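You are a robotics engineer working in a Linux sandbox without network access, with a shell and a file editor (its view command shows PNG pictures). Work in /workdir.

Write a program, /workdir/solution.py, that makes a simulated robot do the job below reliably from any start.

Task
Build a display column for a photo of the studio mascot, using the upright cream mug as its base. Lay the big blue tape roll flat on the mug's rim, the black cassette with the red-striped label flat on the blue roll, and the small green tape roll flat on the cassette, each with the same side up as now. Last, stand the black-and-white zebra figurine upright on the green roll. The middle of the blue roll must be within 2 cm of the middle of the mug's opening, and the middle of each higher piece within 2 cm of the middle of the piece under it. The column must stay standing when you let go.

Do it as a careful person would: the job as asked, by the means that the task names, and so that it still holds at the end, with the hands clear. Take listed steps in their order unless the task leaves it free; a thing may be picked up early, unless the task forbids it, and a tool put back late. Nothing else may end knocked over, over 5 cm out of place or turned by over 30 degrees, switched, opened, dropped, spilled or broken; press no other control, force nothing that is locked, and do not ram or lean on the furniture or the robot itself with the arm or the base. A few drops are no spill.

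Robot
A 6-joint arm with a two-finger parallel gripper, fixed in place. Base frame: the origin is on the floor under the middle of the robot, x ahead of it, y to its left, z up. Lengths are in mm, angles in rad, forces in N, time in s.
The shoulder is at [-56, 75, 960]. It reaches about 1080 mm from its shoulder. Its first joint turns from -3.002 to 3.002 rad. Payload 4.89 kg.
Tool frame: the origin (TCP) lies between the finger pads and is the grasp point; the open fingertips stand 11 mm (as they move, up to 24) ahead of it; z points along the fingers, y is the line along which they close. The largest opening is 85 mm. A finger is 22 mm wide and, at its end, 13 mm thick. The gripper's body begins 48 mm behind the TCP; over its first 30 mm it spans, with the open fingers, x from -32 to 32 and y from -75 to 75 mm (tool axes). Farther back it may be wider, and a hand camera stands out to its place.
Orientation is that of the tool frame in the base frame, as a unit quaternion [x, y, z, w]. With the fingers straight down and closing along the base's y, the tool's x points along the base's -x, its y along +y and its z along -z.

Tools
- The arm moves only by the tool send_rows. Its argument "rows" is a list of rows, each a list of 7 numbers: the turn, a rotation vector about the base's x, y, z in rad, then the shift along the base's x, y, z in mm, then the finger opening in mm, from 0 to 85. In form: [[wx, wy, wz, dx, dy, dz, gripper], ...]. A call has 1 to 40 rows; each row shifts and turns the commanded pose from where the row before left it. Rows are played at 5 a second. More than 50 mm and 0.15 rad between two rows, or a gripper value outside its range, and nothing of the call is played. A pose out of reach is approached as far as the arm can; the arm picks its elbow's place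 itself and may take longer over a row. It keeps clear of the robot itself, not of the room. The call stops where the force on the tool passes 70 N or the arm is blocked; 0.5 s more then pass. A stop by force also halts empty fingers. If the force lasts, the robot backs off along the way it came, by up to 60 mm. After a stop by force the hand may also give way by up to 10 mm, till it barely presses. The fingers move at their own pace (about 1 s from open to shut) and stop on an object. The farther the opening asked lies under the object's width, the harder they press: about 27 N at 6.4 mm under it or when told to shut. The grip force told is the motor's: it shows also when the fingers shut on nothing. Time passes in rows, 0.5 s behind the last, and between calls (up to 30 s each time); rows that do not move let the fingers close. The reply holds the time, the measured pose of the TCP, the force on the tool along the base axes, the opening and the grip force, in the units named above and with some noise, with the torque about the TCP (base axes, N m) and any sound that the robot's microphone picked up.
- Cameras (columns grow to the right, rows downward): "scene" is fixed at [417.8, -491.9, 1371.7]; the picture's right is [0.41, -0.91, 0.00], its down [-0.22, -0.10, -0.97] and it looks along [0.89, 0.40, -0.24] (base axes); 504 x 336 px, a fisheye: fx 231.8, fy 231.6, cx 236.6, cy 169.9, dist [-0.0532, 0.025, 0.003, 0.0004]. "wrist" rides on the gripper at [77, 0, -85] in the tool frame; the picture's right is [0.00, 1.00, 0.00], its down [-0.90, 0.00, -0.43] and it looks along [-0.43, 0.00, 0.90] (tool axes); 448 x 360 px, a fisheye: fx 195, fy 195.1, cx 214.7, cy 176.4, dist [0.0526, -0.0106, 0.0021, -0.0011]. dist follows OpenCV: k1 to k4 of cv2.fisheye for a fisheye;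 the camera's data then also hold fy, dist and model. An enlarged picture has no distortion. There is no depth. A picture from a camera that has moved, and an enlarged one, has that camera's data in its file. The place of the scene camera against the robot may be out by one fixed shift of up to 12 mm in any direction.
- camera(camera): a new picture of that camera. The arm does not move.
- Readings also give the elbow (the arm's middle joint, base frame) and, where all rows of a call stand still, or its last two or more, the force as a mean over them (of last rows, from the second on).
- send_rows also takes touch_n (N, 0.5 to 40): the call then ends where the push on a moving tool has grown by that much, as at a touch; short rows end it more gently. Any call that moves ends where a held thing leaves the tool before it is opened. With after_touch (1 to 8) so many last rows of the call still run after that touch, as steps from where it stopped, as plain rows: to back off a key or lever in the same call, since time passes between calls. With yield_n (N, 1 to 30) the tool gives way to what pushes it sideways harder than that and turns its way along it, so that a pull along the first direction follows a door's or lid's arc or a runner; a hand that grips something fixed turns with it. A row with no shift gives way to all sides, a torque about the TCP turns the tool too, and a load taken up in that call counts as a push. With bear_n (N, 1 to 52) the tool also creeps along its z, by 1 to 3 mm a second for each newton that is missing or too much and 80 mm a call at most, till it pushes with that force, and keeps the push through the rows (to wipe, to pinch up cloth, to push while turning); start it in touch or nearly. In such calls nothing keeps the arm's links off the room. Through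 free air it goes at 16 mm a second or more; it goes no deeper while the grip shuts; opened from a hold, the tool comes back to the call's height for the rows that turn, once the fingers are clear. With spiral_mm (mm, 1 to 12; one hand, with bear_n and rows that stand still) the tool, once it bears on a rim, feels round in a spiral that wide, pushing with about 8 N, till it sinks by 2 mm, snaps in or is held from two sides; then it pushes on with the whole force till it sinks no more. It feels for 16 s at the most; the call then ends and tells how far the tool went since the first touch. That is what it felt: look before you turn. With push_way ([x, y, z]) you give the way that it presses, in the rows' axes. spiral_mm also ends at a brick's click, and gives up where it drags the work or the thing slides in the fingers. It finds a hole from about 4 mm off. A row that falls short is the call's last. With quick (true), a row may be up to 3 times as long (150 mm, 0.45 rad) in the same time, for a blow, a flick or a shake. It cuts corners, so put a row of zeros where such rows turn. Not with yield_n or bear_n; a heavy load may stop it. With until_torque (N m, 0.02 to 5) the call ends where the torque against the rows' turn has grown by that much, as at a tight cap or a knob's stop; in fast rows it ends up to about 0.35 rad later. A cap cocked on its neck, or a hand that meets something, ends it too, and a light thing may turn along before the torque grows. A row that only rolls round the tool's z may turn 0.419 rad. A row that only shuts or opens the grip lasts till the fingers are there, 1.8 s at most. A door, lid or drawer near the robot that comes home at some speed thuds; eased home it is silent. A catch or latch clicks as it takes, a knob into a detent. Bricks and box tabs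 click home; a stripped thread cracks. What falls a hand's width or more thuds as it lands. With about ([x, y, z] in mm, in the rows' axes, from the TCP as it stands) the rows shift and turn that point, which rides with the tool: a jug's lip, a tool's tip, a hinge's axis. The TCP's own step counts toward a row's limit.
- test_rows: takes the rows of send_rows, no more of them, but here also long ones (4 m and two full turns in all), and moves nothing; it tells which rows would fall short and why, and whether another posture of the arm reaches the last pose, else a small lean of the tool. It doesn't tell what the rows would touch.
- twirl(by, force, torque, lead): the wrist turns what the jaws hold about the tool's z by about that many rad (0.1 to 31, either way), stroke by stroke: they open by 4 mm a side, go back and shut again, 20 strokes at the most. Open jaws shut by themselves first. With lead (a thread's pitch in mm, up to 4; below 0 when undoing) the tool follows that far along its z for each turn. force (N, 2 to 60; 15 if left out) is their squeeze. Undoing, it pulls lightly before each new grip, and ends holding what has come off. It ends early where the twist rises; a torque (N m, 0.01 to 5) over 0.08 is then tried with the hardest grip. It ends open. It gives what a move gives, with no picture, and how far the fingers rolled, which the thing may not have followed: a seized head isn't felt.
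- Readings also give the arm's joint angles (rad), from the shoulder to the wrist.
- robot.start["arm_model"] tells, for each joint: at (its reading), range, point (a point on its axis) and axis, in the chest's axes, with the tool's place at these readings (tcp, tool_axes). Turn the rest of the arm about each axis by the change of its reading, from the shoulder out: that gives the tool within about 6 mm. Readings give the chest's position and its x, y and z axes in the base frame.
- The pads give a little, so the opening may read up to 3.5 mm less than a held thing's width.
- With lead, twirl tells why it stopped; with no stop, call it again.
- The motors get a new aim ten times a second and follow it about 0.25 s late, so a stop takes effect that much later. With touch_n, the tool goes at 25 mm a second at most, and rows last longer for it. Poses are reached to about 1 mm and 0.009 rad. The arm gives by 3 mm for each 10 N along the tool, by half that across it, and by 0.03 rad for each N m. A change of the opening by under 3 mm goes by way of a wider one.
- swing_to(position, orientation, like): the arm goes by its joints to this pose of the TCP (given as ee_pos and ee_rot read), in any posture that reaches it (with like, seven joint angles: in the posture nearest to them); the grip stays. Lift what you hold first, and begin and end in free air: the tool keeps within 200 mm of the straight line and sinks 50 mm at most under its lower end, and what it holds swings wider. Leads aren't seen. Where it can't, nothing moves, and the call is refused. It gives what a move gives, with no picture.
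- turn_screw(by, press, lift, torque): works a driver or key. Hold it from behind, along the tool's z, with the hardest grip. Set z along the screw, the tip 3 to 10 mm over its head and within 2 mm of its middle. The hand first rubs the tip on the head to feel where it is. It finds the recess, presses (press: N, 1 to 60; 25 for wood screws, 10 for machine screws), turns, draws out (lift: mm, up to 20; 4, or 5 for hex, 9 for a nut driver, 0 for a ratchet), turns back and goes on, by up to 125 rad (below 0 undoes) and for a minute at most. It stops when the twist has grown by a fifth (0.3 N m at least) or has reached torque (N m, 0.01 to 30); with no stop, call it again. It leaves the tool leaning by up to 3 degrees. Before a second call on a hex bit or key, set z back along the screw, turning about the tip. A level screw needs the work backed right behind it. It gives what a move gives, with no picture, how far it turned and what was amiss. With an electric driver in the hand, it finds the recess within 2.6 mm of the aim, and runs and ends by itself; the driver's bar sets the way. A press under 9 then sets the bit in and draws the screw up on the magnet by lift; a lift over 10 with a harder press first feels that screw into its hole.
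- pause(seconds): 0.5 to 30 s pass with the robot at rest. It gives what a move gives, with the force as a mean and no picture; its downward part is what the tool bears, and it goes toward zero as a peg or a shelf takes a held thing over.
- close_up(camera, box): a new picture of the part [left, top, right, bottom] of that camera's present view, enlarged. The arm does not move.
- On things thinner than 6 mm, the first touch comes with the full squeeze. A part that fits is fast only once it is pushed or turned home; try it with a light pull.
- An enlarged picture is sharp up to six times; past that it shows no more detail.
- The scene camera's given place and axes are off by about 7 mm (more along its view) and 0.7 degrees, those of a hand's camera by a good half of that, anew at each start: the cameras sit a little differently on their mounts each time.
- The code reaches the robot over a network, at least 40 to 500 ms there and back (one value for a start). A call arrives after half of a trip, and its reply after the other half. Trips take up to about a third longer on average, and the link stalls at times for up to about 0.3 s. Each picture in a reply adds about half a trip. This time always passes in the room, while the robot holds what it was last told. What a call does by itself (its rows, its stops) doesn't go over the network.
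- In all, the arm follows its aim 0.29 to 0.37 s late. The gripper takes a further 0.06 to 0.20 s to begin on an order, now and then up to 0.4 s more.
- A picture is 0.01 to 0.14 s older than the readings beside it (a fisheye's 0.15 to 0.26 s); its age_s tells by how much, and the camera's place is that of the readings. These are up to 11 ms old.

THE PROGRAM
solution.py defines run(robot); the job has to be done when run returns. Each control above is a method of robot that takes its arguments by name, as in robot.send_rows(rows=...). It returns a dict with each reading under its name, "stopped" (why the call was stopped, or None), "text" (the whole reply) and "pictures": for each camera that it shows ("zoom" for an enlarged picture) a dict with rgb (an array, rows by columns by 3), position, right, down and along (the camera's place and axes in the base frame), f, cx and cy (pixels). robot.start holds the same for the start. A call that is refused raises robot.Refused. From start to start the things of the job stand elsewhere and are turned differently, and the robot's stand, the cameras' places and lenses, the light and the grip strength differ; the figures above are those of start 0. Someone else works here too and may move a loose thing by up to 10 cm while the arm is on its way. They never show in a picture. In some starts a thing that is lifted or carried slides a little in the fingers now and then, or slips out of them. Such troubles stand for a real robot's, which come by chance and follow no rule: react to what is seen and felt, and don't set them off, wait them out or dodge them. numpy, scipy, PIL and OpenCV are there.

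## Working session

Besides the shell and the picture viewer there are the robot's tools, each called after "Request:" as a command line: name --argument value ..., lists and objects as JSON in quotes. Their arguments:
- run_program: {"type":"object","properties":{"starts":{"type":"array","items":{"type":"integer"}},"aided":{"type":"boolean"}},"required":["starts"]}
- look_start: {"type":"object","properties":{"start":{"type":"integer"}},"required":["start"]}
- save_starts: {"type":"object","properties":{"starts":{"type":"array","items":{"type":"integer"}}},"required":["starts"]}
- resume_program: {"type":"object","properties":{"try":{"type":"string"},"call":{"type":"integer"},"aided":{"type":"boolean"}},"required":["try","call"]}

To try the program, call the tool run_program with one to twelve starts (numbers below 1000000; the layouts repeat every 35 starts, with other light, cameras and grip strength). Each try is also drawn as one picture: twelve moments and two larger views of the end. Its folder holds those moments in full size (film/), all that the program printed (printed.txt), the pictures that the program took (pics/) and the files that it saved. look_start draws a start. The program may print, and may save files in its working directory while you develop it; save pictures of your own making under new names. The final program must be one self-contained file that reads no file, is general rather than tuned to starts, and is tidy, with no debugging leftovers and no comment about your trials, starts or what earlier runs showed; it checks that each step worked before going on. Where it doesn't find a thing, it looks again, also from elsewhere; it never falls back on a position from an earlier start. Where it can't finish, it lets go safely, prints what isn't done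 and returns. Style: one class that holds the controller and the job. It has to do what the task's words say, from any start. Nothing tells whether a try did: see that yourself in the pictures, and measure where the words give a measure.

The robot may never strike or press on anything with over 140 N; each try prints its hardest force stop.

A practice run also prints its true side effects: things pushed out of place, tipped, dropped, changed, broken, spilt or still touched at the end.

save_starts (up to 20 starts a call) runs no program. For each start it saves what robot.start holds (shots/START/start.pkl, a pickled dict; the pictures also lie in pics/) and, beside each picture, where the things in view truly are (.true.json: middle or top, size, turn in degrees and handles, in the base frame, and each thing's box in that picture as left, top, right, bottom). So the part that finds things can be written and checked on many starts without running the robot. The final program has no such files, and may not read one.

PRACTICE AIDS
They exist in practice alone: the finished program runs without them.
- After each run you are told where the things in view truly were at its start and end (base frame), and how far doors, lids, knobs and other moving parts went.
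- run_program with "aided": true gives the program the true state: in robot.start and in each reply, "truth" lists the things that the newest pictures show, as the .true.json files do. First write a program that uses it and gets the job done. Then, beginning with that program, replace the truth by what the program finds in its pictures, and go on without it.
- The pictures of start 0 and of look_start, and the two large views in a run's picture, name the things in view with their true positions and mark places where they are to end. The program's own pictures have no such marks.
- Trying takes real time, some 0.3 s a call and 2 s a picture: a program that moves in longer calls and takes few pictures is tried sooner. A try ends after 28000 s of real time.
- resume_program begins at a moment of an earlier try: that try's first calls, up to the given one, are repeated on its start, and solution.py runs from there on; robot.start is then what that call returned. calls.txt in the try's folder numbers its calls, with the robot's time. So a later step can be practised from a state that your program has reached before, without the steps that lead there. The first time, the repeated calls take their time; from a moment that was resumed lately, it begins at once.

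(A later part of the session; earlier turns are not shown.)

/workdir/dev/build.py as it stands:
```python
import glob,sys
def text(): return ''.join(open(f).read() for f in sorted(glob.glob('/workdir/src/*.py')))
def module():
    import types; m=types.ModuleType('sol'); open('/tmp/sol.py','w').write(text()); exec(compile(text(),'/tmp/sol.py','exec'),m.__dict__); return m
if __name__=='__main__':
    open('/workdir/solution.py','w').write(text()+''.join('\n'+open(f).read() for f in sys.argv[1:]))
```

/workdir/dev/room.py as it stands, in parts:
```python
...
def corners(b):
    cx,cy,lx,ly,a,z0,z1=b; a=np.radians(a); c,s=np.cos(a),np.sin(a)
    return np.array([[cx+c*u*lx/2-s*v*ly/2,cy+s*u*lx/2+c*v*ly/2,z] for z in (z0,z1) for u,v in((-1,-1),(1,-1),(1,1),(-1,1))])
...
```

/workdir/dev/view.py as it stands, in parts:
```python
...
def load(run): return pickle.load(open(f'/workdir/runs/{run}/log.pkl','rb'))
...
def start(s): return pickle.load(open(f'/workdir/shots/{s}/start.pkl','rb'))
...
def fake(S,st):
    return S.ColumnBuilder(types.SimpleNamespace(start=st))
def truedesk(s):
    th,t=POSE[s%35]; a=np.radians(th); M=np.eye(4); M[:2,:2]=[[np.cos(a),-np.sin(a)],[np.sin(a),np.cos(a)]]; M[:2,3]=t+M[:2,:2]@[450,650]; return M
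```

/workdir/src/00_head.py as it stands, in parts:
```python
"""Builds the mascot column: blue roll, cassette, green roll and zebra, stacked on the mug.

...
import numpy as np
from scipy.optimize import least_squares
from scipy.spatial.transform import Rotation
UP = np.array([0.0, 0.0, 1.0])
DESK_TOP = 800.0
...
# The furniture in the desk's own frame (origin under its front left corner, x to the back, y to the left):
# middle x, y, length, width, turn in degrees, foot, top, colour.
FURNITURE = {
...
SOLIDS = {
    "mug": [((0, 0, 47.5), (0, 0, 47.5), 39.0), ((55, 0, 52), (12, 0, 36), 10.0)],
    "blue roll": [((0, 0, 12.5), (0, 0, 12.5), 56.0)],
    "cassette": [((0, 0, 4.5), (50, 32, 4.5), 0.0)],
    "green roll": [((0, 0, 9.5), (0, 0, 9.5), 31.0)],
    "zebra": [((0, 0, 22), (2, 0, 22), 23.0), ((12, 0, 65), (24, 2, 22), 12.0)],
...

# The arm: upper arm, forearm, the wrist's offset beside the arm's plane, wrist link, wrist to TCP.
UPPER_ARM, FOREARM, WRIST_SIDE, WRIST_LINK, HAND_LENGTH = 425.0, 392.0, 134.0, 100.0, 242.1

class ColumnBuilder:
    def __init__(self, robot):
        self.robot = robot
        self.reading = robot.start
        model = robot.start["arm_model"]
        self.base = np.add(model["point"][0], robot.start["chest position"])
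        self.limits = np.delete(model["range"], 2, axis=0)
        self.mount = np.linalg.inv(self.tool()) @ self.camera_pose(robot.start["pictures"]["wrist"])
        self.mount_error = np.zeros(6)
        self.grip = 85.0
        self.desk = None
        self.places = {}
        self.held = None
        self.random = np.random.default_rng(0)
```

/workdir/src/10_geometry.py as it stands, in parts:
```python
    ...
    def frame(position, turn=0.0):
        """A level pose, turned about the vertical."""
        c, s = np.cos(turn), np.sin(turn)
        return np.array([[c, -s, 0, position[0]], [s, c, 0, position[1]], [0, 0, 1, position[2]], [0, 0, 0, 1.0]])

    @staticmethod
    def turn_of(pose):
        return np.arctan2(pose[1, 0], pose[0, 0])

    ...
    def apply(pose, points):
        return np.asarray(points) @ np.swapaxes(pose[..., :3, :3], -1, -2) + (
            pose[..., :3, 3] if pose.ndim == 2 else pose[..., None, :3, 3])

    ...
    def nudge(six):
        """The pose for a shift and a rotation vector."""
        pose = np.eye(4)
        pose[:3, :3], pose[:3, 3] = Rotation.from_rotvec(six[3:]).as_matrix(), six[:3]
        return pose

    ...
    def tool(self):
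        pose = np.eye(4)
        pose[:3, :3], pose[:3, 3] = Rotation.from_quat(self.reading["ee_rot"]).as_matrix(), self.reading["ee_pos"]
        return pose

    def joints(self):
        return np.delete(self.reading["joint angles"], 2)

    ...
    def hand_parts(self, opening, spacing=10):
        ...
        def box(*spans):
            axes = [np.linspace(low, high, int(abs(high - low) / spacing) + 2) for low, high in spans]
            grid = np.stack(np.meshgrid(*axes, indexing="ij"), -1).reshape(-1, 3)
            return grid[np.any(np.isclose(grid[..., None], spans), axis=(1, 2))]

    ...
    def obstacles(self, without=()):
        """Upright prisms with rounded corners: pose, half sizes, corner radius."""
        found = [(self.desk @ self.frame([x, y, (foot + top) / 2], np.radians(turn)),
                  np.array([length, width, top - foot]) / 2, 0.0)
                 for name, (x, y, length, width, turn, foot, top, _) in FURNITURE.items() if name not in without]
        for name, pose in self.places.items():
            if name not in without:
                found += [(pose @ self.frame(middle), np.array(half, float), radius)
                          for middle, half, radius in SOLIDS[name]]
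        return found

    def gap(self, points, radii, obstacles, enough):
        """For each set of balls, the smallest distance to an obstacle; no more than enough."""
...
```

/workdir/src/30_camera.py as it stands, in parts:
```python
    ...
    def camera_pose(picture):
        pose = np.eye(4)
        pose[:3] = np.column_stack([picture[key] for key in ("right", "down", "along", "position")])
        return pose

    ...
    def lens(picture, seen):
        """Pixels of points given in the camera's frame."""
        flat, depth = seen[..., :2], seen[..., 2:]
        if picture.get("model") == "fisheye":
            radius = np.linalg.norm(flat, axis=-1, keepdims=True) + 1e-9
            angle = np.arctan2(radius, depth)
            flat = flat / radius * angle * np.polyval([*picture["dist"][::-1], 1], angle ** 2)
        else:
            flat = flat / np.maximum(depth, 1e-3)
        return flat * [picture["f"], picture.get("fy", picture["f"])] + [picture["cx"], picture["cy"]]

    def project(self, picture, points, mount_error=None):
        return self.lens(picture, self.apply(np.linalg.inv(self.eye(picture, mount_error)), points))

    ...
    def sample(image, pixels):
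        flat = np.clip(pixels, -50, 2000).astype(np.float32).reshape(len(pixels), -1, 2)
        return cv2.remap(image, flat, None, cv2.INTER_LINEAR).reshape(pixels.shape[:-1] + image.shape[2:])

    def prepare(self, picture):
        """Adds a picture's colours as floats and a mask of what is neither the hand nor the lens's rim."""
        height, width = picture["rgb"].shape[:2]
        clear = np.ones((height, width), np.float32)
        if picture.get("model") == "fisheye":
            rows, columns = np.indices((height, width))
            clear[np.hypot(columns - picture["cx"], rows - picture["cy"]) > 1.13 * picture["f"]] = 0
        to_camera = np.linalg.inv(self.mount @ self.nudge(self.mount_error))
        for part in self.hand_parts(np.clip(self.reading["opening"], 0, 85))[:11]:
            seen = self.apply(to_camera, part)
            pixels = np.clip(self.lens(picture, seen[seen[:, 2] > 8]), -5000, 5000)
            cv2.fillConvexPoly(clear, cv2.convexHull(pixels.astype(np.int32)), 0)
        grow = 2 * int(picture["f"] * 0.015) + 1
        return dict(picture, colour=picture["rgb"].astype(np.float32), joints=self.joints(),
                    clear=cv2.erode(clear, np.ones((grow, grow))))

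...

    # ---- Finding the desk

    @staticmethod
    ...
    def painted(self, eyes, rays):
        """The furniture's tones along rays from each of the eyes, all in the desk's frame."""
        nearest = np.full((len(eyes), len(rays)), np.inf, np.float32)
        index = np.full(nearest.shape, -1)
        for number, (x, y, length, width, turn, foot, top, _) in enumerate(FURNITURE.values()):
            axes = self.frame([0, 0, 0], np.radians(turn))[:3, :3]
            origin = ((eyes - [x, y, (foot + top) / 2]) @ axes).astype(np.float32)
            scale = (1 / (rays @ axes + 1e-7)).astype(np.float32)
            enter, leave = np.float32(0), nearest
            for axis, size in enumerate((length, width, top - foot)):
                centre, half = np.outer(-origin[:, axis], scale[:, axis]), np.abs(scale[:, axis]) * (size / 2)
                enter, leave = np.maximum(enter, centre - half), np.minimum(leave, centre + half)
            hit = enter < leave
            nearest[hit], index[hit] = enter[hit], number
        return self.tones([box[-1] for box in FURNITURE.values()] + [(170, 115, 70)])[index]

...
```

View /tmp/w.png

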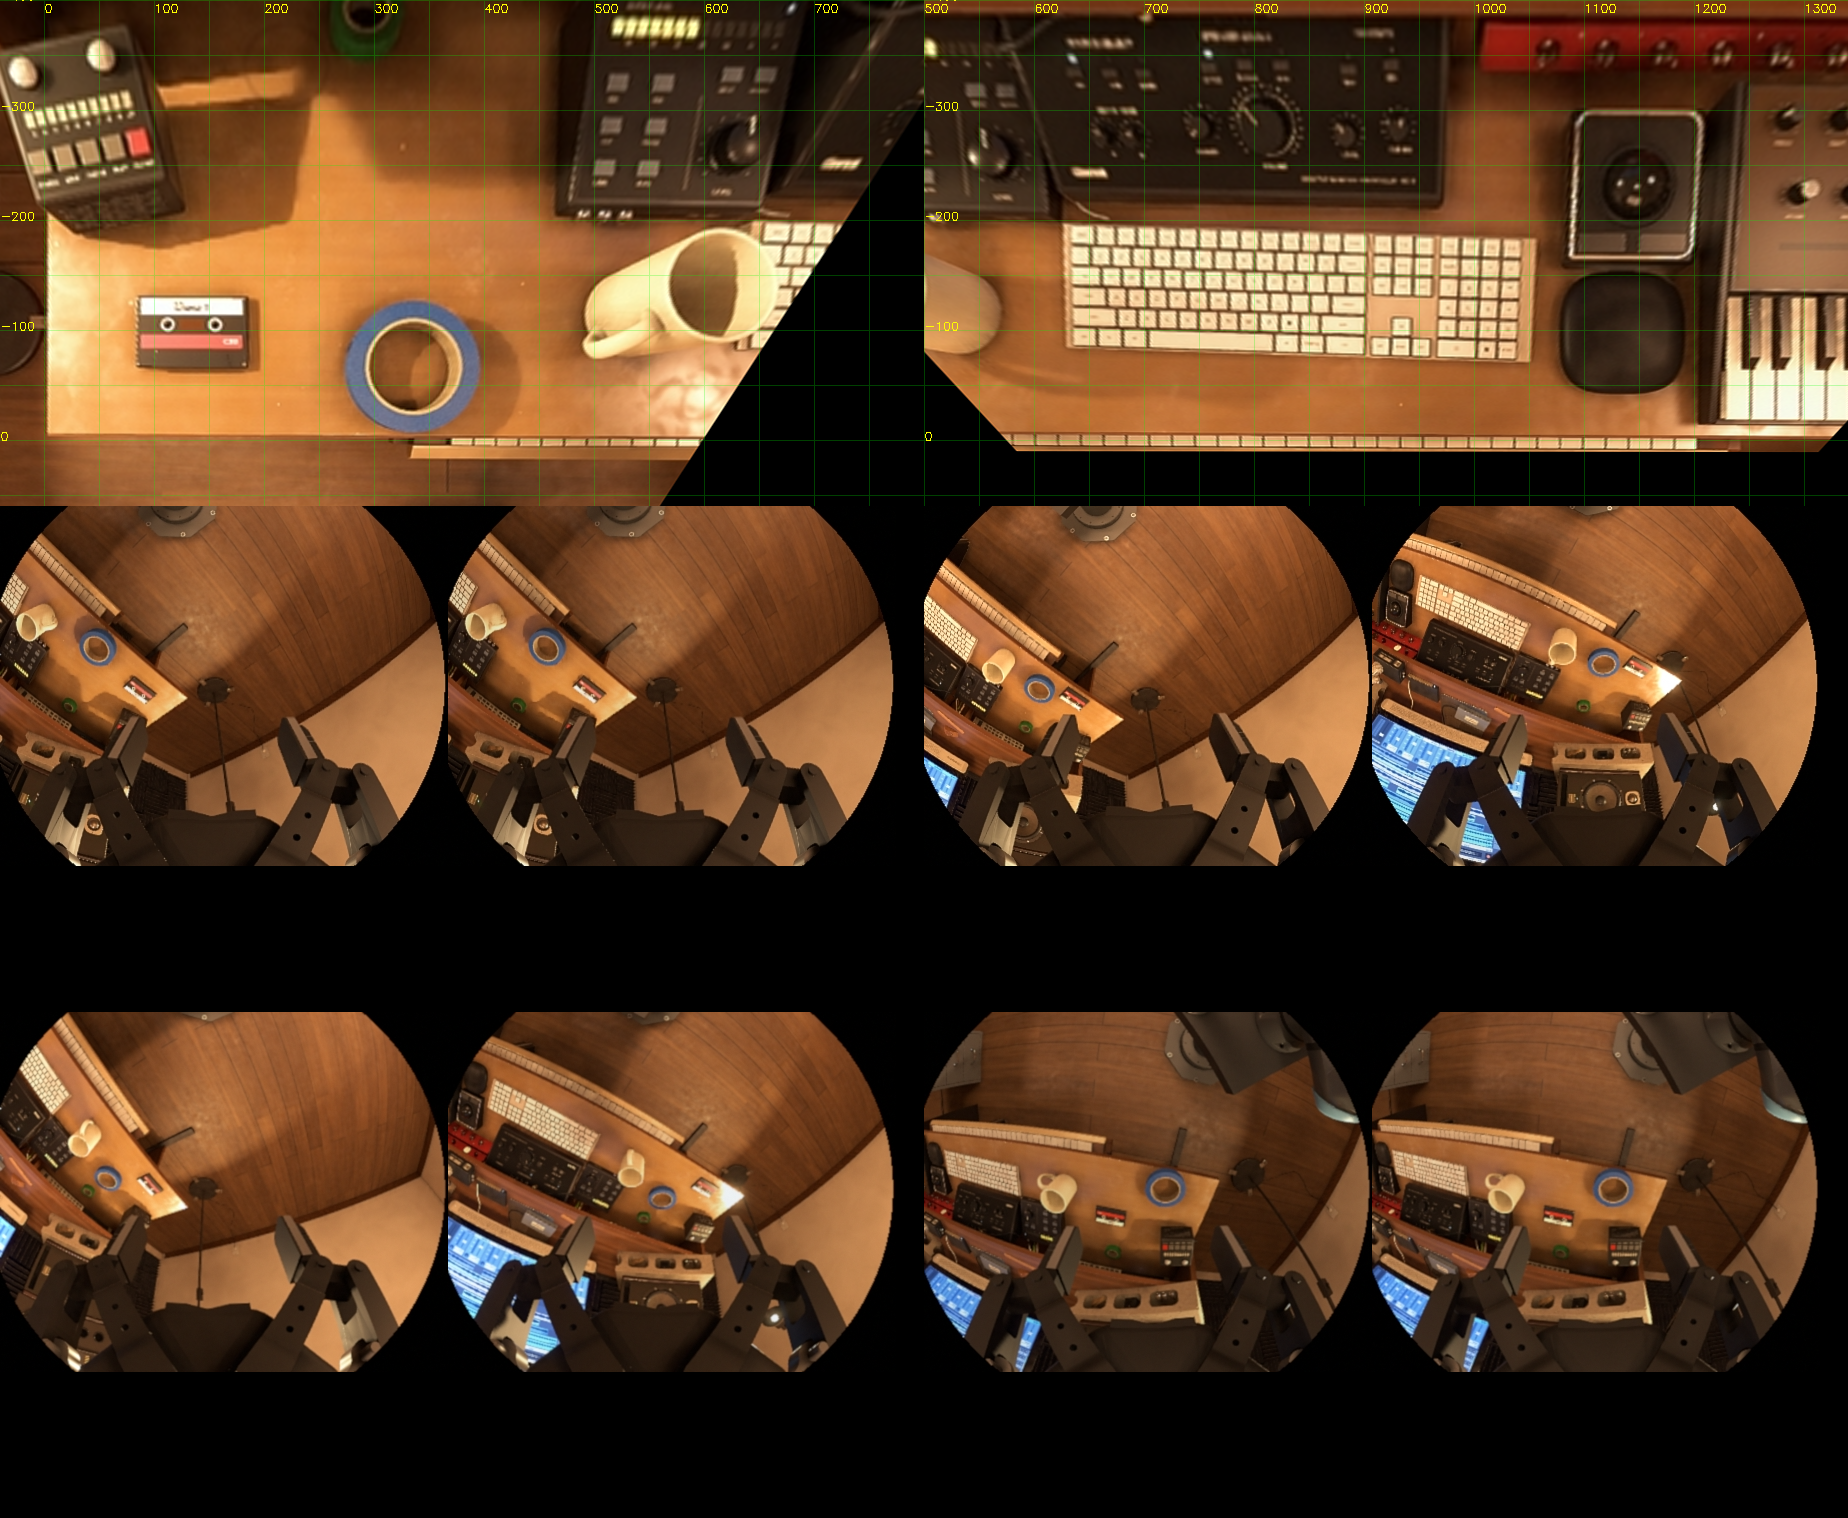

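```bash
cd /workdir && python3 - <<'E'
import re
s=open('src/30_camera.py').read()
s=s[:s.index("\n    # ---- Finding the desk")]
s=s.replace('''        return dict(picture, colour=picture["rgb"].astype(np.float32), joints=self.joints(),
                    clear=cv2.erode(clear, np.ones((grow, grow))))''','''        return dict(picture, colour=picture["rgb"] + np.float32(12), clear=cv2.erode(clear, np.ones((grow, grow))))''')
s=s.replace('''            flat = flat / radius * angle * np.polyval([*picture["dist"][::-1], 1], angle ** 2)
''','''            flat = flat * (angle / radius * np.polyval(np.float32([*picture["dist"][::-1], 1]), angle ** 2))
''').replace('''        return flat * [picture["f"], picture.get("fy", picture["f"])] + [picture["cx"], picture["cy"]]''','''        return flat * np.float32([picture["f"], picture.get("fy", picture["f"])]) + np.float32(
            [picture["cx"], picture["cy"]])''')
open('src/30_camera.py','w').write(s)
s=open('src/00_head.py').read()
s=re.sub(r", \(\d+, \d+, \d+\)\),\n","),\n",s)
s=s.replace("turn in degrees, foot, top, colour.","turn in degrees, foot, top.")
s=s.replace('''    "floor": (-800, -900, 3300, 4500, 0, -10, 0),\n''','')
s=s.replace('''
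# The arm: upper''','''
# Weights on the logs of red, green and blue. Each gives about 1 across an edge out of such a colour.
BRIGHT, BLUE, GREEN, RED, PALE = np.array([[0.4, 0.4, 0.4], [-0.6, 0, 0.6], [-0.8, 1.6, -0.8], [1.4, -1.4, 0], [-2, 0, 2]])

# The arm: upper''')
s=s.replace('''        self.random =''','''        self.marks = self.make_marks()
        self.random =''')
open('src/00_head.py','w').write(s)
s=open('src/10_geometry.py').read()
s=s.replace("foot, top, _) in","foot, top) in")
s=s.replace('''        """A level pose, turned about the vertical."""
        c, s = np.cos(turn), np.sin(turn)
        return np.array([[c, -s, 0, position[0]], [s, c, 0, position[1]], [0, 0, 1, position[2]], [0, 0, 0, 1.0]])
''','''        """Level poses, turned about the vertical."""
        pose = np.tile(np.eye(4), np.broadcast_shapes(np.shape(position)[:-1], np.shape(turn)) + (1, 1))
        pose[..., 0, 0] = pose[..., 1, 1] = np.cos(turn)
        pose[..., 1, 0], pose[..., 0, 1], pose[..., :3, 3] = np.sin(turn), -np.sin(turn), position
        return pose

    @staticmethod
    def grid(*axes):
        """Every combination of the values, a row each."""
        return np.stack(np.meshgrid(*axes, indexing="ij"), -1).reshape(-1, len(axes)).astype(float)
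''')
s=s.replace('''        pose = np.eye(4)
        pose[:3, :3], pose[:3, 3] = Rotation.from_rotvec(six[3:]).as_matrix(), six[:3]
''','''        pose = np.tile(np.eye(4), six.shape[:-1] + (1, 1))
        pose[..., :3, :3], pose[..., :3, 3] = Rotation.from_rotvec(six[..., 3:]).as_matrix(), six[..., :3]
''')
s=s.replace('''            axes = [np.linspace(low, high, int(abs(high - low) / spacing) + 2) for low, high in spans]
            grid = np.stack(np.meshgrid(*axes, indexing="ij"), -1).reshape(-1, 3)
''','''            grid = self.grid(*[np.linspace(low, high, int(abs(high - low) / spacing) + 2) for low, high in spans])
''')
open('src/10_geometry.py','w').write(s)
E
cat > src/40_marks.py <<'E'

    # ---- What the things look like

    def make_marks(self):
        """Points on each thing's colour edges, in its own frame. A mark has six rows: its place, the way along
        the edge, the way out across it, the normals of two faces (it shows where just one of them does) and
        the weights of the colour that lies inside."""
        def ring(radius, count):
            angles = np.arange(count) * 2 * np.pi / count
            out = np.stack([np.cos(angles), np.sin(angles), 0 * angles], -1)
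            return radius * out, out

        def path(corners, spacing):
            """Points along a line through corners; outside is on its right."""
            points, out = [], []
            for a, b in zip(np.insert(corners[:-1], 2, 0, axis=1), np.insert(corners[1:], 2, 0, axis=1)):
                length = np.linalg.norm(b - a)
                count = max(int(length / spacing), 1)
                points += [a + (b - a) * (k + 0.5) / count for k in range(count)]
                out += [np.cross(b - a, UP) / length] * count
            return np.array(points), np.array(out)

        def marks(*rows):
            return np.stack(np.broadcast_arrays(*rows), 1)

        def flat(shape, height, colour):
            points, out = shape
            return marks(points + height * UP, np.cross(UP, out), out, UP, 0 * UP, colour)

        def brim(shape, height, face, colour):
            points, out = shape
            return marks(points + height * UP, np.cross(UP, out), (out + face) / 2 ** 0.5, face, out, colour)

        def walled(shape, height, colour):
            return [brim(shape, height, UP, colour), brim(shape, 0, -UP, colour)]

        case = path([(-50, -32), (50, -32), (50, 32), (-50, 32), (-50, -32)], 8)
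        keyboard = path([(80, -629), (67, -1050), (179, -1054), (192, -627), (80, -629)], 40)
        found = {
            "desk": [flat(path([(170, 0), (0, 0), (0, -320)], 14), DESK_TOP, 2 * BRIGHT), flat(keyboard, 812, PALE),
                     flat(path([(200, -462), (197, -615)], 20), DESK_TOP, -BRIGHT),
                     flat(path([(214, -630), (208, -970)], 60), DESK_TOP, -BRIGHT)],
            "mug": [*walled(ring(39, 40), 95, PALE), flat(ring(35, 40), 95, -2 * BRIGHT)],
            "blue roll": [*walled(ring(56, 48), 25, BLUE), flat(ring(41, 40), 25, -BLUE)],
            "cassette": [*walled(case, 9, -BRIGHT),
                         flat(path([(-46, 3), (46, 3)], 8), 9, -RED), flat(path([(46, -10), (-46, -10)], 8), 9, -RED)],
            "green roll": [*walled(ring(31, 40), 19, GREEN), flat(ring(18, 20), 19, -GREEN)],
        }
        return {name: np.concatenate(parts) for name, parts in found.items()}
E
cat > src/50_finding.py <<'E'

    # ---- Finding things

    def showing(self, name, picture, poses):
        """Which of a thing's marks face the camera, for each of its poses."""
        marks = self.marks[name]
        eyes = np.einsum("...i,...ij", self.eye(picture)[:3, 3] - poses[..., :3, 3], poses[..., :3, :3])
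        first, second = (eyes @ marks[:, k].T > np.sum(marks[:, k] * marks[:, 0], -1) for k in (3, 4))
        return first != second

    def hidden(self, eye, points, without):
        """Which points lie behind the furniture, another thing or what the hand holds."""
        obstacles = self.obstacles(without) if self.desk is not None else []
        if self.held and self.held[0] not in without:
            obstacles += self.solids(self.held[0], self.tool() @ self.held[1])
        rays = points[:, None] + np.linspace(0.17, 1, 40)[:, None] ** 2 * (eye - points)[:, None]
        return self.gap(rays, 0, obstacles, 1) < 0

    def score(self, name, picture, poses, span):
        """For each pose, how well the colours span mm to either side of the marks agree with them; 1 at best."""
        marks = self.marks[name]
        points = np.concatenate([marks[:, 0] - span * marks[:, 2], marks[:, 0] + span * marks[:, 2]])
        points = np.float32(np.insert(points, 3, 1, axis=1))
        to_camera = np.linalg.inv(self.eye(picture))
        distance = np.median(np.linalg.norm(self.apply(to_camera, self.apply(poses[len(poses) // 2], marks[:, 0])), axis=1))
        blur = np.clip(0.4 * span * picture["f"] / distance, 0.3, 8)
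        image = np.dstack([np.log(cv2.GaussianBlur(picture["colour"], (0, 0), blur)), picture["clear"]])
        scores = []
        for some in np.array_split(poses, len(poses) // 1500 + 1):
            seen = (np.float32(to_camera @ some)[:, :3].reshape(-1, 4) @ points.T).reshape(len(some), 3, -1)
            inside, outside = np.split(self.sample(image, self.lens(picture, seen.swapaxes(1, 2))), 2, axis=1)
            showing = self.showing(name, picture, some)
            clear = showing & (inside[..., 3] + outside[..., 3] > 1.99)
            contrast = np.clip(np.einsum("nmk,mk->nm", (inside - outside)[..., :3], np.float32(marks[:, 5])), -0.7, 0.7)
            scores.append(np.sum(contrast * clear, 1) / (0.35 * (showing.sum(1) + clear.sum(1)) + 1))
        return np.concatenate(scores)

    def trace(self, name, picture, pose, reach):
        """Looks for each mark's edge within reach mm of where the pose puts it. Returns the marks that have one,
        the rays to their edges in the camera's frame, the size of a pixel there, and how many marks are in view."""
        eye = self.eye(picture)
        marks = self.marks[name][self.showing(name, picture, pose)]
        marks = marks[~self.hidden(eye[:3, 3], self.apply(pose, marks[:, 0]), (name, "desk"))]
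        to_camera = np.linalg.inv(eye) @ pose
        points = self.apply(to_camera, marks[:, 0])
        along, out = marks[:, 1] @ to_camera[:3, :3].T, marks[:, 2] @ to_camera[:3, :3].T
        across = np.cross(points, along)
        across *= (np.sign(np.sum(across * out, 1)) / np.linalg.norm(across, axis=1))[:, None]
        pixel = np.linalg.norm(points, axis=1) / picture["f"]
        step = max(0.5 * np.median(pixel), 0.2)
        count = int(reach / step) + 2
        offsets = np.arange(-count - 5, count + 6) * step
        spots = (points[:, None, None] + offsets[:, None, None] * across[:, None, None]
                 + np.linspace(-5, 5, 5)[:, None] * step * along[:, None, None])
        pixels = self.lens(picture, spots)
        clear = self.sample(picture["clear"], pixels).min(2)[:, 5:-5] > 0.99
        colour = self.sample(picture["colour"], pixels).mean(2)
        change = gaussian_filter1d(colour, 2, axis=1, order=1) / gaussian_filter1d(colour, 5, axis=1)
        slope = -6 * np.einsum("nmk,nk->nm", change, marks[:, 5])[:, 5:-5]
        peaks = (slope[:, 1:-1] > np.maximum(slope[:, :-2], slope[:, 2:])) & clear[:, 1:-1]
        worth = np.minimum(slope[:, 1:-1], 0.8) * peaks * (1 - 0.5 * (offsets[6:-6] / offsets[6]) ** 2)
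        best = worth.argmax(1)
        before, peak, after = (slope[np.arange(len(marks)), best + k] for k in range(3))
        offset = offsets[6 + best] + 0.5 * step * (after - before) / np.maximum(2 * peak - before - after, 1e-6)
        found = worth.max(1) > 0.13
        return marks[found], (points + offset[:, None] * across)[found], pixel[found], np.sum(clear[:, count] | found)

    def fit(self, name, pictures, pose, freedom, reach=5, calibrate=False):
        """Moves a pose, by about freedom at most, until the marks lie on their edges. Returns it, the share of
        the marks in view that do, and their number. With calibrate, the camera's seat is fitted too."""
        spread = np.concatenate([freedom, MOUNT_SPREAD * calibrate])
        free = spread > 0
        values = np.concatenate([np.zeros(6), self.mount_error])

        def misses(scaled):
            values[free] = scaled * spread[free]
            result = []
            for picture, (marks, rays, pixel, _) in zip(pictures, traces):
                to_camera = np.linalg.inv(self.eye(picture, values[6:])) @ pose @ self.nudge(values[:6])
                normals = np.cross(rays, marks[:, 1] @ to_camera[:3, :3].T)
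                miss = np.sum(self.apply(to_camera, marks[:, 0]) * normals, 1) / np.linalg.norm(normals, axis=1)
                result.append(miss / np.maximum(pixel, 0.7))
            return np.concatenate(result)

        def residuals(scaled, tolerance):
            miss = misses(scaled)
            return np.concatenate([miss / (1 + (miss / tolerance) ** 2) ** 0.375, 0.7 * scaled])

        for share in (1, 0.6, 0.35):
            traces = [self.trace(name, picture, pose @ self.nudge(values[:6]), reach * share) for picture in pictures]
            scaled = least_squares(residuals, values[free] / spread[free], args=(2 * share,), max_nfev=30).x
            agree = int(np.sum(np.abs(misses(scaled)) < 1))
            self.mount_error = values[6:].copy()
        return pose @ self.nudge(values[:6]), agree / max(sum(trace[3] for trace in traces), 1), agree

    def search(self, name, picture, poses, span, freedom, tries=3):
        """Fits a thing from the best few of the poses. Returns the best fit."""
        scores = self.score(name, picture, poses, span)
        ends = self.marks[name][::len(self.marks[name]) // 6, 0]
        fits = []
        for _ in range(tries):
            pose = poses[scores.argmax()]
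            fits.append(self.fit(name, [picture], pose, freedom, reach=1.5 * span))
            scores[np.linalg.norm(self.apply(poses, ends) - self.apply(pose, ends), axis=-1).max(1) < 3 * span] = -1
        return max(fits, key=lambda fit: fit[1] * fit[2] ** 0.5)

    def sight_desk(self, picture, roll):
        """Looks for the desk about the place where the blue roll lies on it."""
        spots = self.grid(np.arange(-400, -20, 14), np.arange(40, 640, 14), [0])
        turns = self.frame(roll * [1, 1, 0], np.radians(np.arange(0, 360, 2.5)))
        poses = (turns[:, None] @ self.frame(spots)).reshape(-1, 4, 4)
        ahead = np.sum((poses[:, :3, 3] - self.base) * poses[:, :3, 0], 1)
        return self.search("desk", picture, poses[(ahead > 150) & (ahead < 800)], 12, [30, 30, 0, 0, 0, 0.1])

    def sight_roll(self, picture):
        """Looks for the blue roll at the desk's height, anywhere within reach."""
        spots = self.grid(*[np.arange(-1100, 1100, 5)] * 2, [DESK_TOP]) + self.base * [1, 1, 0]
        blue = cv2.dilate(np.log(picture["colour"]) @ BLUE * picture["clear"], np.ones((5, 5)))
        near = self.sample(blue, self.project(picture, spots[:, None][::1].reshape(440, -1, 3) + [48, 0, 25])).ravel() > 0.02
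        return self.search("blue roll", picture, self.frame(spots[near]), 5, ON_TABLE) if near.any() else (None, 0, 0)
E
python3 - <<'E'
s=open('/workdir/src/00_head.py').read()
s=s.replace("from scipy.optimize","from scipy.ndimage import gaussian_filter1d\nfrom scipy.optimize")
s=s.replace('''
# The arm: upper''','''
# How far a fit may move a pose: shifts and turns along its own axes.
ON_TABLE = np.array([15, 15, 0, 0, 0, 0.2])
MOUNT_SPREAD = np.array([3, 3, 4, 0.006, 0.006, 0.006])

# The arm: upper''')
open('/workdir/src/00_head.py','w').write(s)
s=open('/workdir/src/10_geometry.py').read()
s=s.replace('''                found += [(pose @ self.frame(middle), np.array(half, float), radius)
                          for middle, half, radius in SOLIDS[name]]
        return found
''','''                found += self.solids(name, pose)
        return found

    def solids(self, name, pose):
        return [(pose @ self.frame(middle), np.array(half, float), radius) for middle, half, radius in SOLIDS[name]]
''')
open('/workdir/src/10_geometry.py','w').write(s)
E
cd dev && cat >> view.py <<'E'
import json
NAMES={'mug':'mug','masking tape':'blue roll','cassette':'cassette','insulating tape':'green roll','zebra figurine':'zebra'}
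def truepose(t):
    n=NAMES[t['name']]; a=np.radians(t['yaw']); p=np.array(t['centre'],float); p[2]=t['foot_top_z'][0]
    if n=='mug': p[:2]-=19*np.array([np.cos(a),np.sin(a)])
    if n=='zebra': a+=np.pi; p[:2]-=12.5*np.array([np.cos(a),np.sin(a)])
    M=np.eye(4); M[:2,:2]=[[np.cos(a),-np.sin(a)],[np.sin(a),np.cos(a)]]; M[:3,3]=p; return M
def truths(s):
    T={}
    for c in('scene','wrist'):
        for t in json.load(open(f'/workdir/shots/{s}/pics/000_{c}.true.json'))['things']:
            if t['name'] in NAMES: T[NAMES[t['name']]]=truepose(t)
    return T
def draw(b,name,pic,pose,reach=3,im=None,k=1):
    im=cv2.resize(pic['rgb'][...,::-1].copy(),None,fx=k,fy=k,interpolation=cv2.INTER_CUBIC) if im is None else im
    m=b.marks[name][b.showing(name,pic,pose)]
    P=lambda u:tuple(int(round(x)) for x in (np.clip(u,-999,3000)+.5)*k-.5)
    for u in b.project(pic,b.apply(pose,m[:,0])): cv2.circle(im,P(u),1,(0,0,255),-1)
    if reach:
        for u in b.lens(pic,b.trace(name,pic,pose,reach)[1]): cv2.circle(im,P(u),1,(0,255,0),-1)
    return im
E
cat > a.py <<'E'
from view import *
import build,time
S=build.module(); ims=[]
for s in range(35):
    st=start(s); b=fake(S,st); t=time.time(); p=b.prepare(st['pictures']['wrist']); R,q,n=b.sight_roll(p); t1=time.time()-t
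    if R is None: print(s,'none'); continue
    T=truths(s); e=(R-T['blue roll'])[:2,3]
    D,q2,n2=b.sight_desk(p,T['blue roll'][:3,3]); X=np.linalg.inv(truedesk(s))@D; e2=b.apply(X,[200,-350,0])-[200,-350,0]
    print(s,'roll',round(q,2),n,np.round(e),round(t1,1),'desk',round(q2,2),n2,np.round(e2[:2]),round(np.degrees(b.turn_of(X)),1),round(time.time()-t,1))
E
python3 a.py
```

```text
0 roll 0.15 12 [-62.  60.] 0.3 desk 0.76 32 [ 3. -3.] -0.2 1.1
1 roll 0.15 8 [-93.  36.] 0.2 desk 0.93 26 [-6.  0.] -0.1 0.8
2 roll 0.59 50 [-3. -4.] 0.3 desk 0.74 48 [  1. -10.] -0.7 0.9
3 roll 0.78 69 [-0. -4.] 0.2 desk 0.77 54 [-1. -3.] 0.1 1.0
4 roll 0.8 70 [ 2. -6.] 0.3 desk 0.87 52 [6. 2.] -0.5 0.9
5 none
6 roll 1.0 88 [-4. -4.] 0.2 desk 0.74 26 [-1. -1.] -0.1 1.0
7 roll 0.36 22 [-75. -48.] 0.2 desk 0.87 47 [-4.  2.] 0.3 1.0
8 none
9 roll 0.22 19 [-86.  56.] 0.2 desk 0.83 29 [ -9. -60.] -0.1 0.8
10 none
11 roll 0.75 66 [-2. -4.] 0.2 desk 0.75 42 [ 1. -3.] 0.6 0.9
12 roll 0.8 70 [-2. -9.] 0.2 desk 0.79 27 [   5. -239.] 0.2 0.9
13 roll 0.18 16 [-93.  25.] 0.2 desk 0.91 64 [-2. -5.] 0.3 0.9
14 roll 0.22 19 [-85. -36.] 0.2 desk 0.66 33 [-3.  7.] -0.1 1.0
15 roll 0.06 5 [-90. -55.] 0.2 desk 0.89 62 [ 2. -2.] -0.1 0.7
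16 roll 0.18 16 [-105.  -56.] 0.1 desk 0.81 29 [-6. -3.] -0.0 0.6
17 roll 0.06 5 [-96.  51.] 0.2 desk 0.81 25 [  5. -46.] -0.1 1.1
18 none
19 roll 0.11 8 [-71. -64.] 0.3 desk 0.81 47 [-2. -6.] -0.3 1.1
20 roll 0.73 64 [ 2. -5.] 0.3 desk 0.76 53 [3. 2.] 0.2 1.2
21 roll 0.99 87 [7. 4.] 0.3 desk 0.88 52 [8. 2.] -0.2 0.9
22 roll 0.93 82 [3. 6.] 0.3 desk 0.8 39 [-4.  8.] -0.2 1.0
23 roll 1.0 88 [0. 1.] 0.3 desk 0.86 55 [ 2. -0.] -0.0 1.0
24 roll 0.89 78 [ 5. -5.] 0.3 desk 0.7 43 [4. 4.] 0.0 1.4
25 roll 1.0 88 [3. 0.] 0.3 desk 0.88 22 [ 0. 31.] 0.0 1.1
26 roll 0.18 13 [  200. -1069.] 0.2 desk 0.9 56 [-11.  12.] 0.8 0.8
27 roll 0.89 78 [-1. -2.] 0.2 desk 0.86 37 [  -3. -100.] -0.2 0.9
28 roll 1.0 88 [1. 1.] 0.2 desk 0.77 50 [-2.  8.] 0.4 1.1
29 roll 0.05 2 [-100.   36.] 0.3 desk 1.0 41 [-6.  3.] -0.1 1.0
30 roll 0.55 48 [-4. -4.] 0.2 desk 0.9 46 [-6. -6.] 0.3 0.9
31 roll 0.75 66 [3. 1.] 0.2 desk 0.83 45 [0. 5.] -0.2 0.9
32 roll 0.86 76 [0. 7.] 0.2 desk 0.79 42 [-5. 11.] -0.3 0.8
33 roll 0.97 85 [-1. -4.] 0.3 desk 0.9 45 [ 3. -5.] -0.2 1.0
34 roll 1.0 88 [0. 0.] 0.3 desk 0.77 30 [1. 4.] -0.2 0.9/tmp/sol.py:527: RuntimeWarning: invalid value encountered in divide
  change = gaussian_filter1d(colour, 2, axis=1, order=1) / gaussian_filter1d(colour, 5, axis=1)
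```

```bash
cd /workdir && python3 - <<'E'
s=open('/workdir/src/50_finding.py').read()
s=s.replace("/ gaussian_filter1d(colour, 5, axis=1)","/ (gaussian_filter1d(colour, 5, axis=1) + 1)")
i=s.index("        spots = self.grid(*[np.arange(-1100")
s=s[:i]+'''        spots = self.grid(*[np.arange(-1100, 1100, 5)] * 2, [DESK_TOP]) + self.base * [1, 1, 0]
        blue = np.log(picture["colour"]) @ BLUE
        blue = cv2.dilate(np.float32(blue > np.median(blue) + 0.3) * picture["clear"], np.ones((5, 5)))
        band = np.array([[48, 0, 25], [0, 48, 25], [-48, 0, 25], [0, -48, 25]])
        spots = spots[self.sample(blue, self.project(picture, spots.reshape(440, -1, 1, 3) + band)).sum(-1).ravel() > 1.5]
        return self.search("blue roll", picture, self.frame(spots), 4, ON_TABLE) if len(spots) else (None, 0, 0)
'''
open('/workdir/src/50_finding.py','w').write(s)
E
cd dev && cat > a.py <<'E'
from view import *
import build,time
S=build.module(); ims=[]
for s in range(35):
    st=start(s); b=fake(S,st); t=time.time(); p=b.prepare(st['pictures']['wrist']); R,q,n=b.sight_roll(p); t1=time.time()-t
    if R is None: print(s,'none'); continue
    T=truths(s); e=(R-T['blue roll'])[:2,3]
    print(s,round(q,2),n,np.round(e),round(t1,1),end=' | ')
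for s in (0,1,6,9,12,25,29,22):
    st,out=pickle.load(open(f'/workdir/runs/008_start{s}/log.pkl','rb')); b=fake(S,st); T=truths(s)
    for o in out:
        p=b.prepare(o[1]); R,q,n=b.sight_roll(p)
        D,q2,n2=b.sight_desk(p,T['blue roll'][:3,3]); X=np.linalg.inv(truedesk(s))@D; e2=b.apply(X,[200,-350,0])-[200,-350,0]
        print(s,'roll',round(q,2),n,np.round((R-T['blue roll'])[:2,3]) if n else'','desk',round(q2,2),n2,np.round(e2[:2]),round(np.degrees(b.turn_of(X)),1))
E
python3 a.py
```

```text
0 1.0 26 [ 6. -7.] 0.7 | 1 0.98 55 [-1. -1.] 0.3 | 2 0.6 51 [-3. -4.] 0.4 | 3 0.8 70 [-0. -4.] 0.3 | 4 0.82 72 [ 2. -6.] 0.3 | 5 0.23 17 [-672. -657.] 0.3 | 6 1.0 88 [-4. -4.] 0.3 | 7 0.23 20 [-226. -279.] 0.4 | 8 0.15 13 [-341. -456.] 0.4 | 9 0.81 71 [-4.  3.] 0.5 | 10 0.08 7 [-487.  125.] 0.4 | 11 0.76 67 [-2. -4.] 0.5 | 12 0.8 70 [-2. -9.] 0.5 | 13 1.0 55 [-3. -4.] 0.5 | 14 0.72 63 [3. 6.] 0.4 | 15 0.69 61 [ 3. -1.] 0.4 | 16 0.72 63 [-8. -1.] 0.4 | 17 1.0 41 [ 3. -9.] 0.5 | 18 0.12 11 [-557.  227.] 0.3 | 19 0.82 45 [ 2. -7.] 0.4 | 20 0.73 64 [ 2. -5.] 0.4 | 21 1.0 88 [7. 4.] 0.4 | 22 0.93 82 [3. 6.] 0.4 | 23 1.0 88 [0. 1.] 0.5 | 24 0.89 78 [ 5. -5.] 0.5 | 25 1.0 88 [3. 0.] 0.5 | 26 0.5 16 [ 3. 10.] 0.5 | 27 0.93 82 [-1. -2.] 0.4 | 28 1.0 88 [1. 1.] 0.5 | 29 0.95 76 [-8. -1.] 0.4 | 30 0.55 48 [-4. -4.] 0.4 | 31 0.76 67 [3. 1.] 0.5 | 32 0.88 77 [0. 7.] 0.4 | 33 0.97 85 [-1. -4.] 0.4 | 34 1.0 88 [0. 0.] 0.4 | 0 roll 1.0 88 [ 7. -4.] desk 0.86 37 [ 4. -1.] -0.7
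0 roll 1.0 88 [ 7. -3.] desk 0.84 36 [ 5. -0.] -0.6
0 roll 1.0 88 [ 7. -3.] desk 0.84 36 [5. 0.] -0.5
0 roll 0.73 64 [ 4. -3.] desk 0.75 38 [ 5. -4.] -0.1
0 roll 1.0 88 [7. 0.] desk 0.83 40 [7. 4.] -0.1
1 roll 0.93 82 [-4.  1.] desk 0.78 51 [-6.  1.] -0.2
1 roll 1.0 88 [-3. -1.] desk 0.89 57 [-2. -1.] -0.0
6 roll 0.92 81 [-5.  1.] desk 0.81 57 [-6. -0.] -0.2
6 roll 0.92 81 [-5.  1.] desk 0.79 55 [-6. -1.] -0.2
9 roll 0.78 69 [-1. -2.] desk 0.84 47 [-6. -4.] 0.4
9 roll 0.77 68 [-4. -2.] desk 0.84 59 [-6. -4.] 0.6
9 roll 0.8 70 [-1. -2.] desk 0.89 48 [-5. -5.] 0.4
9 roll 0.74 65 [-6.  2.] desk 0.9 53 [-8.  3.] 0.3
12 roll 0.74 65 [-6. -8.] desk 0.85 44 [ 1. -6.] 0.1
12 roll 0.73 64 [-8. -1.] desk 0.76 53 [-1. -9.] 0.6
25 roll 1.0 88 [ 3. -6.] desk 0.78 51 [5. 9.] 0.3
25 roll 1.0 88 [ 2. -6.] desk 0.78 51 [5. 9.] 0.2
29 roll 0.98 86 [-7.  3.] desk 0.91 50 [-6.  5.] -0.1
29 roll 0.99 87 [-3.  6.] desk 0.88 56 [-2.  9.] -0.2
22 roll 1.0 88 [6. 3.] desk 0.66 45 [-1.  8.] -0.3
22 roll 1.0 88 [6. 3.] desk 0.71 48 [-1.  8.] -0.3
```

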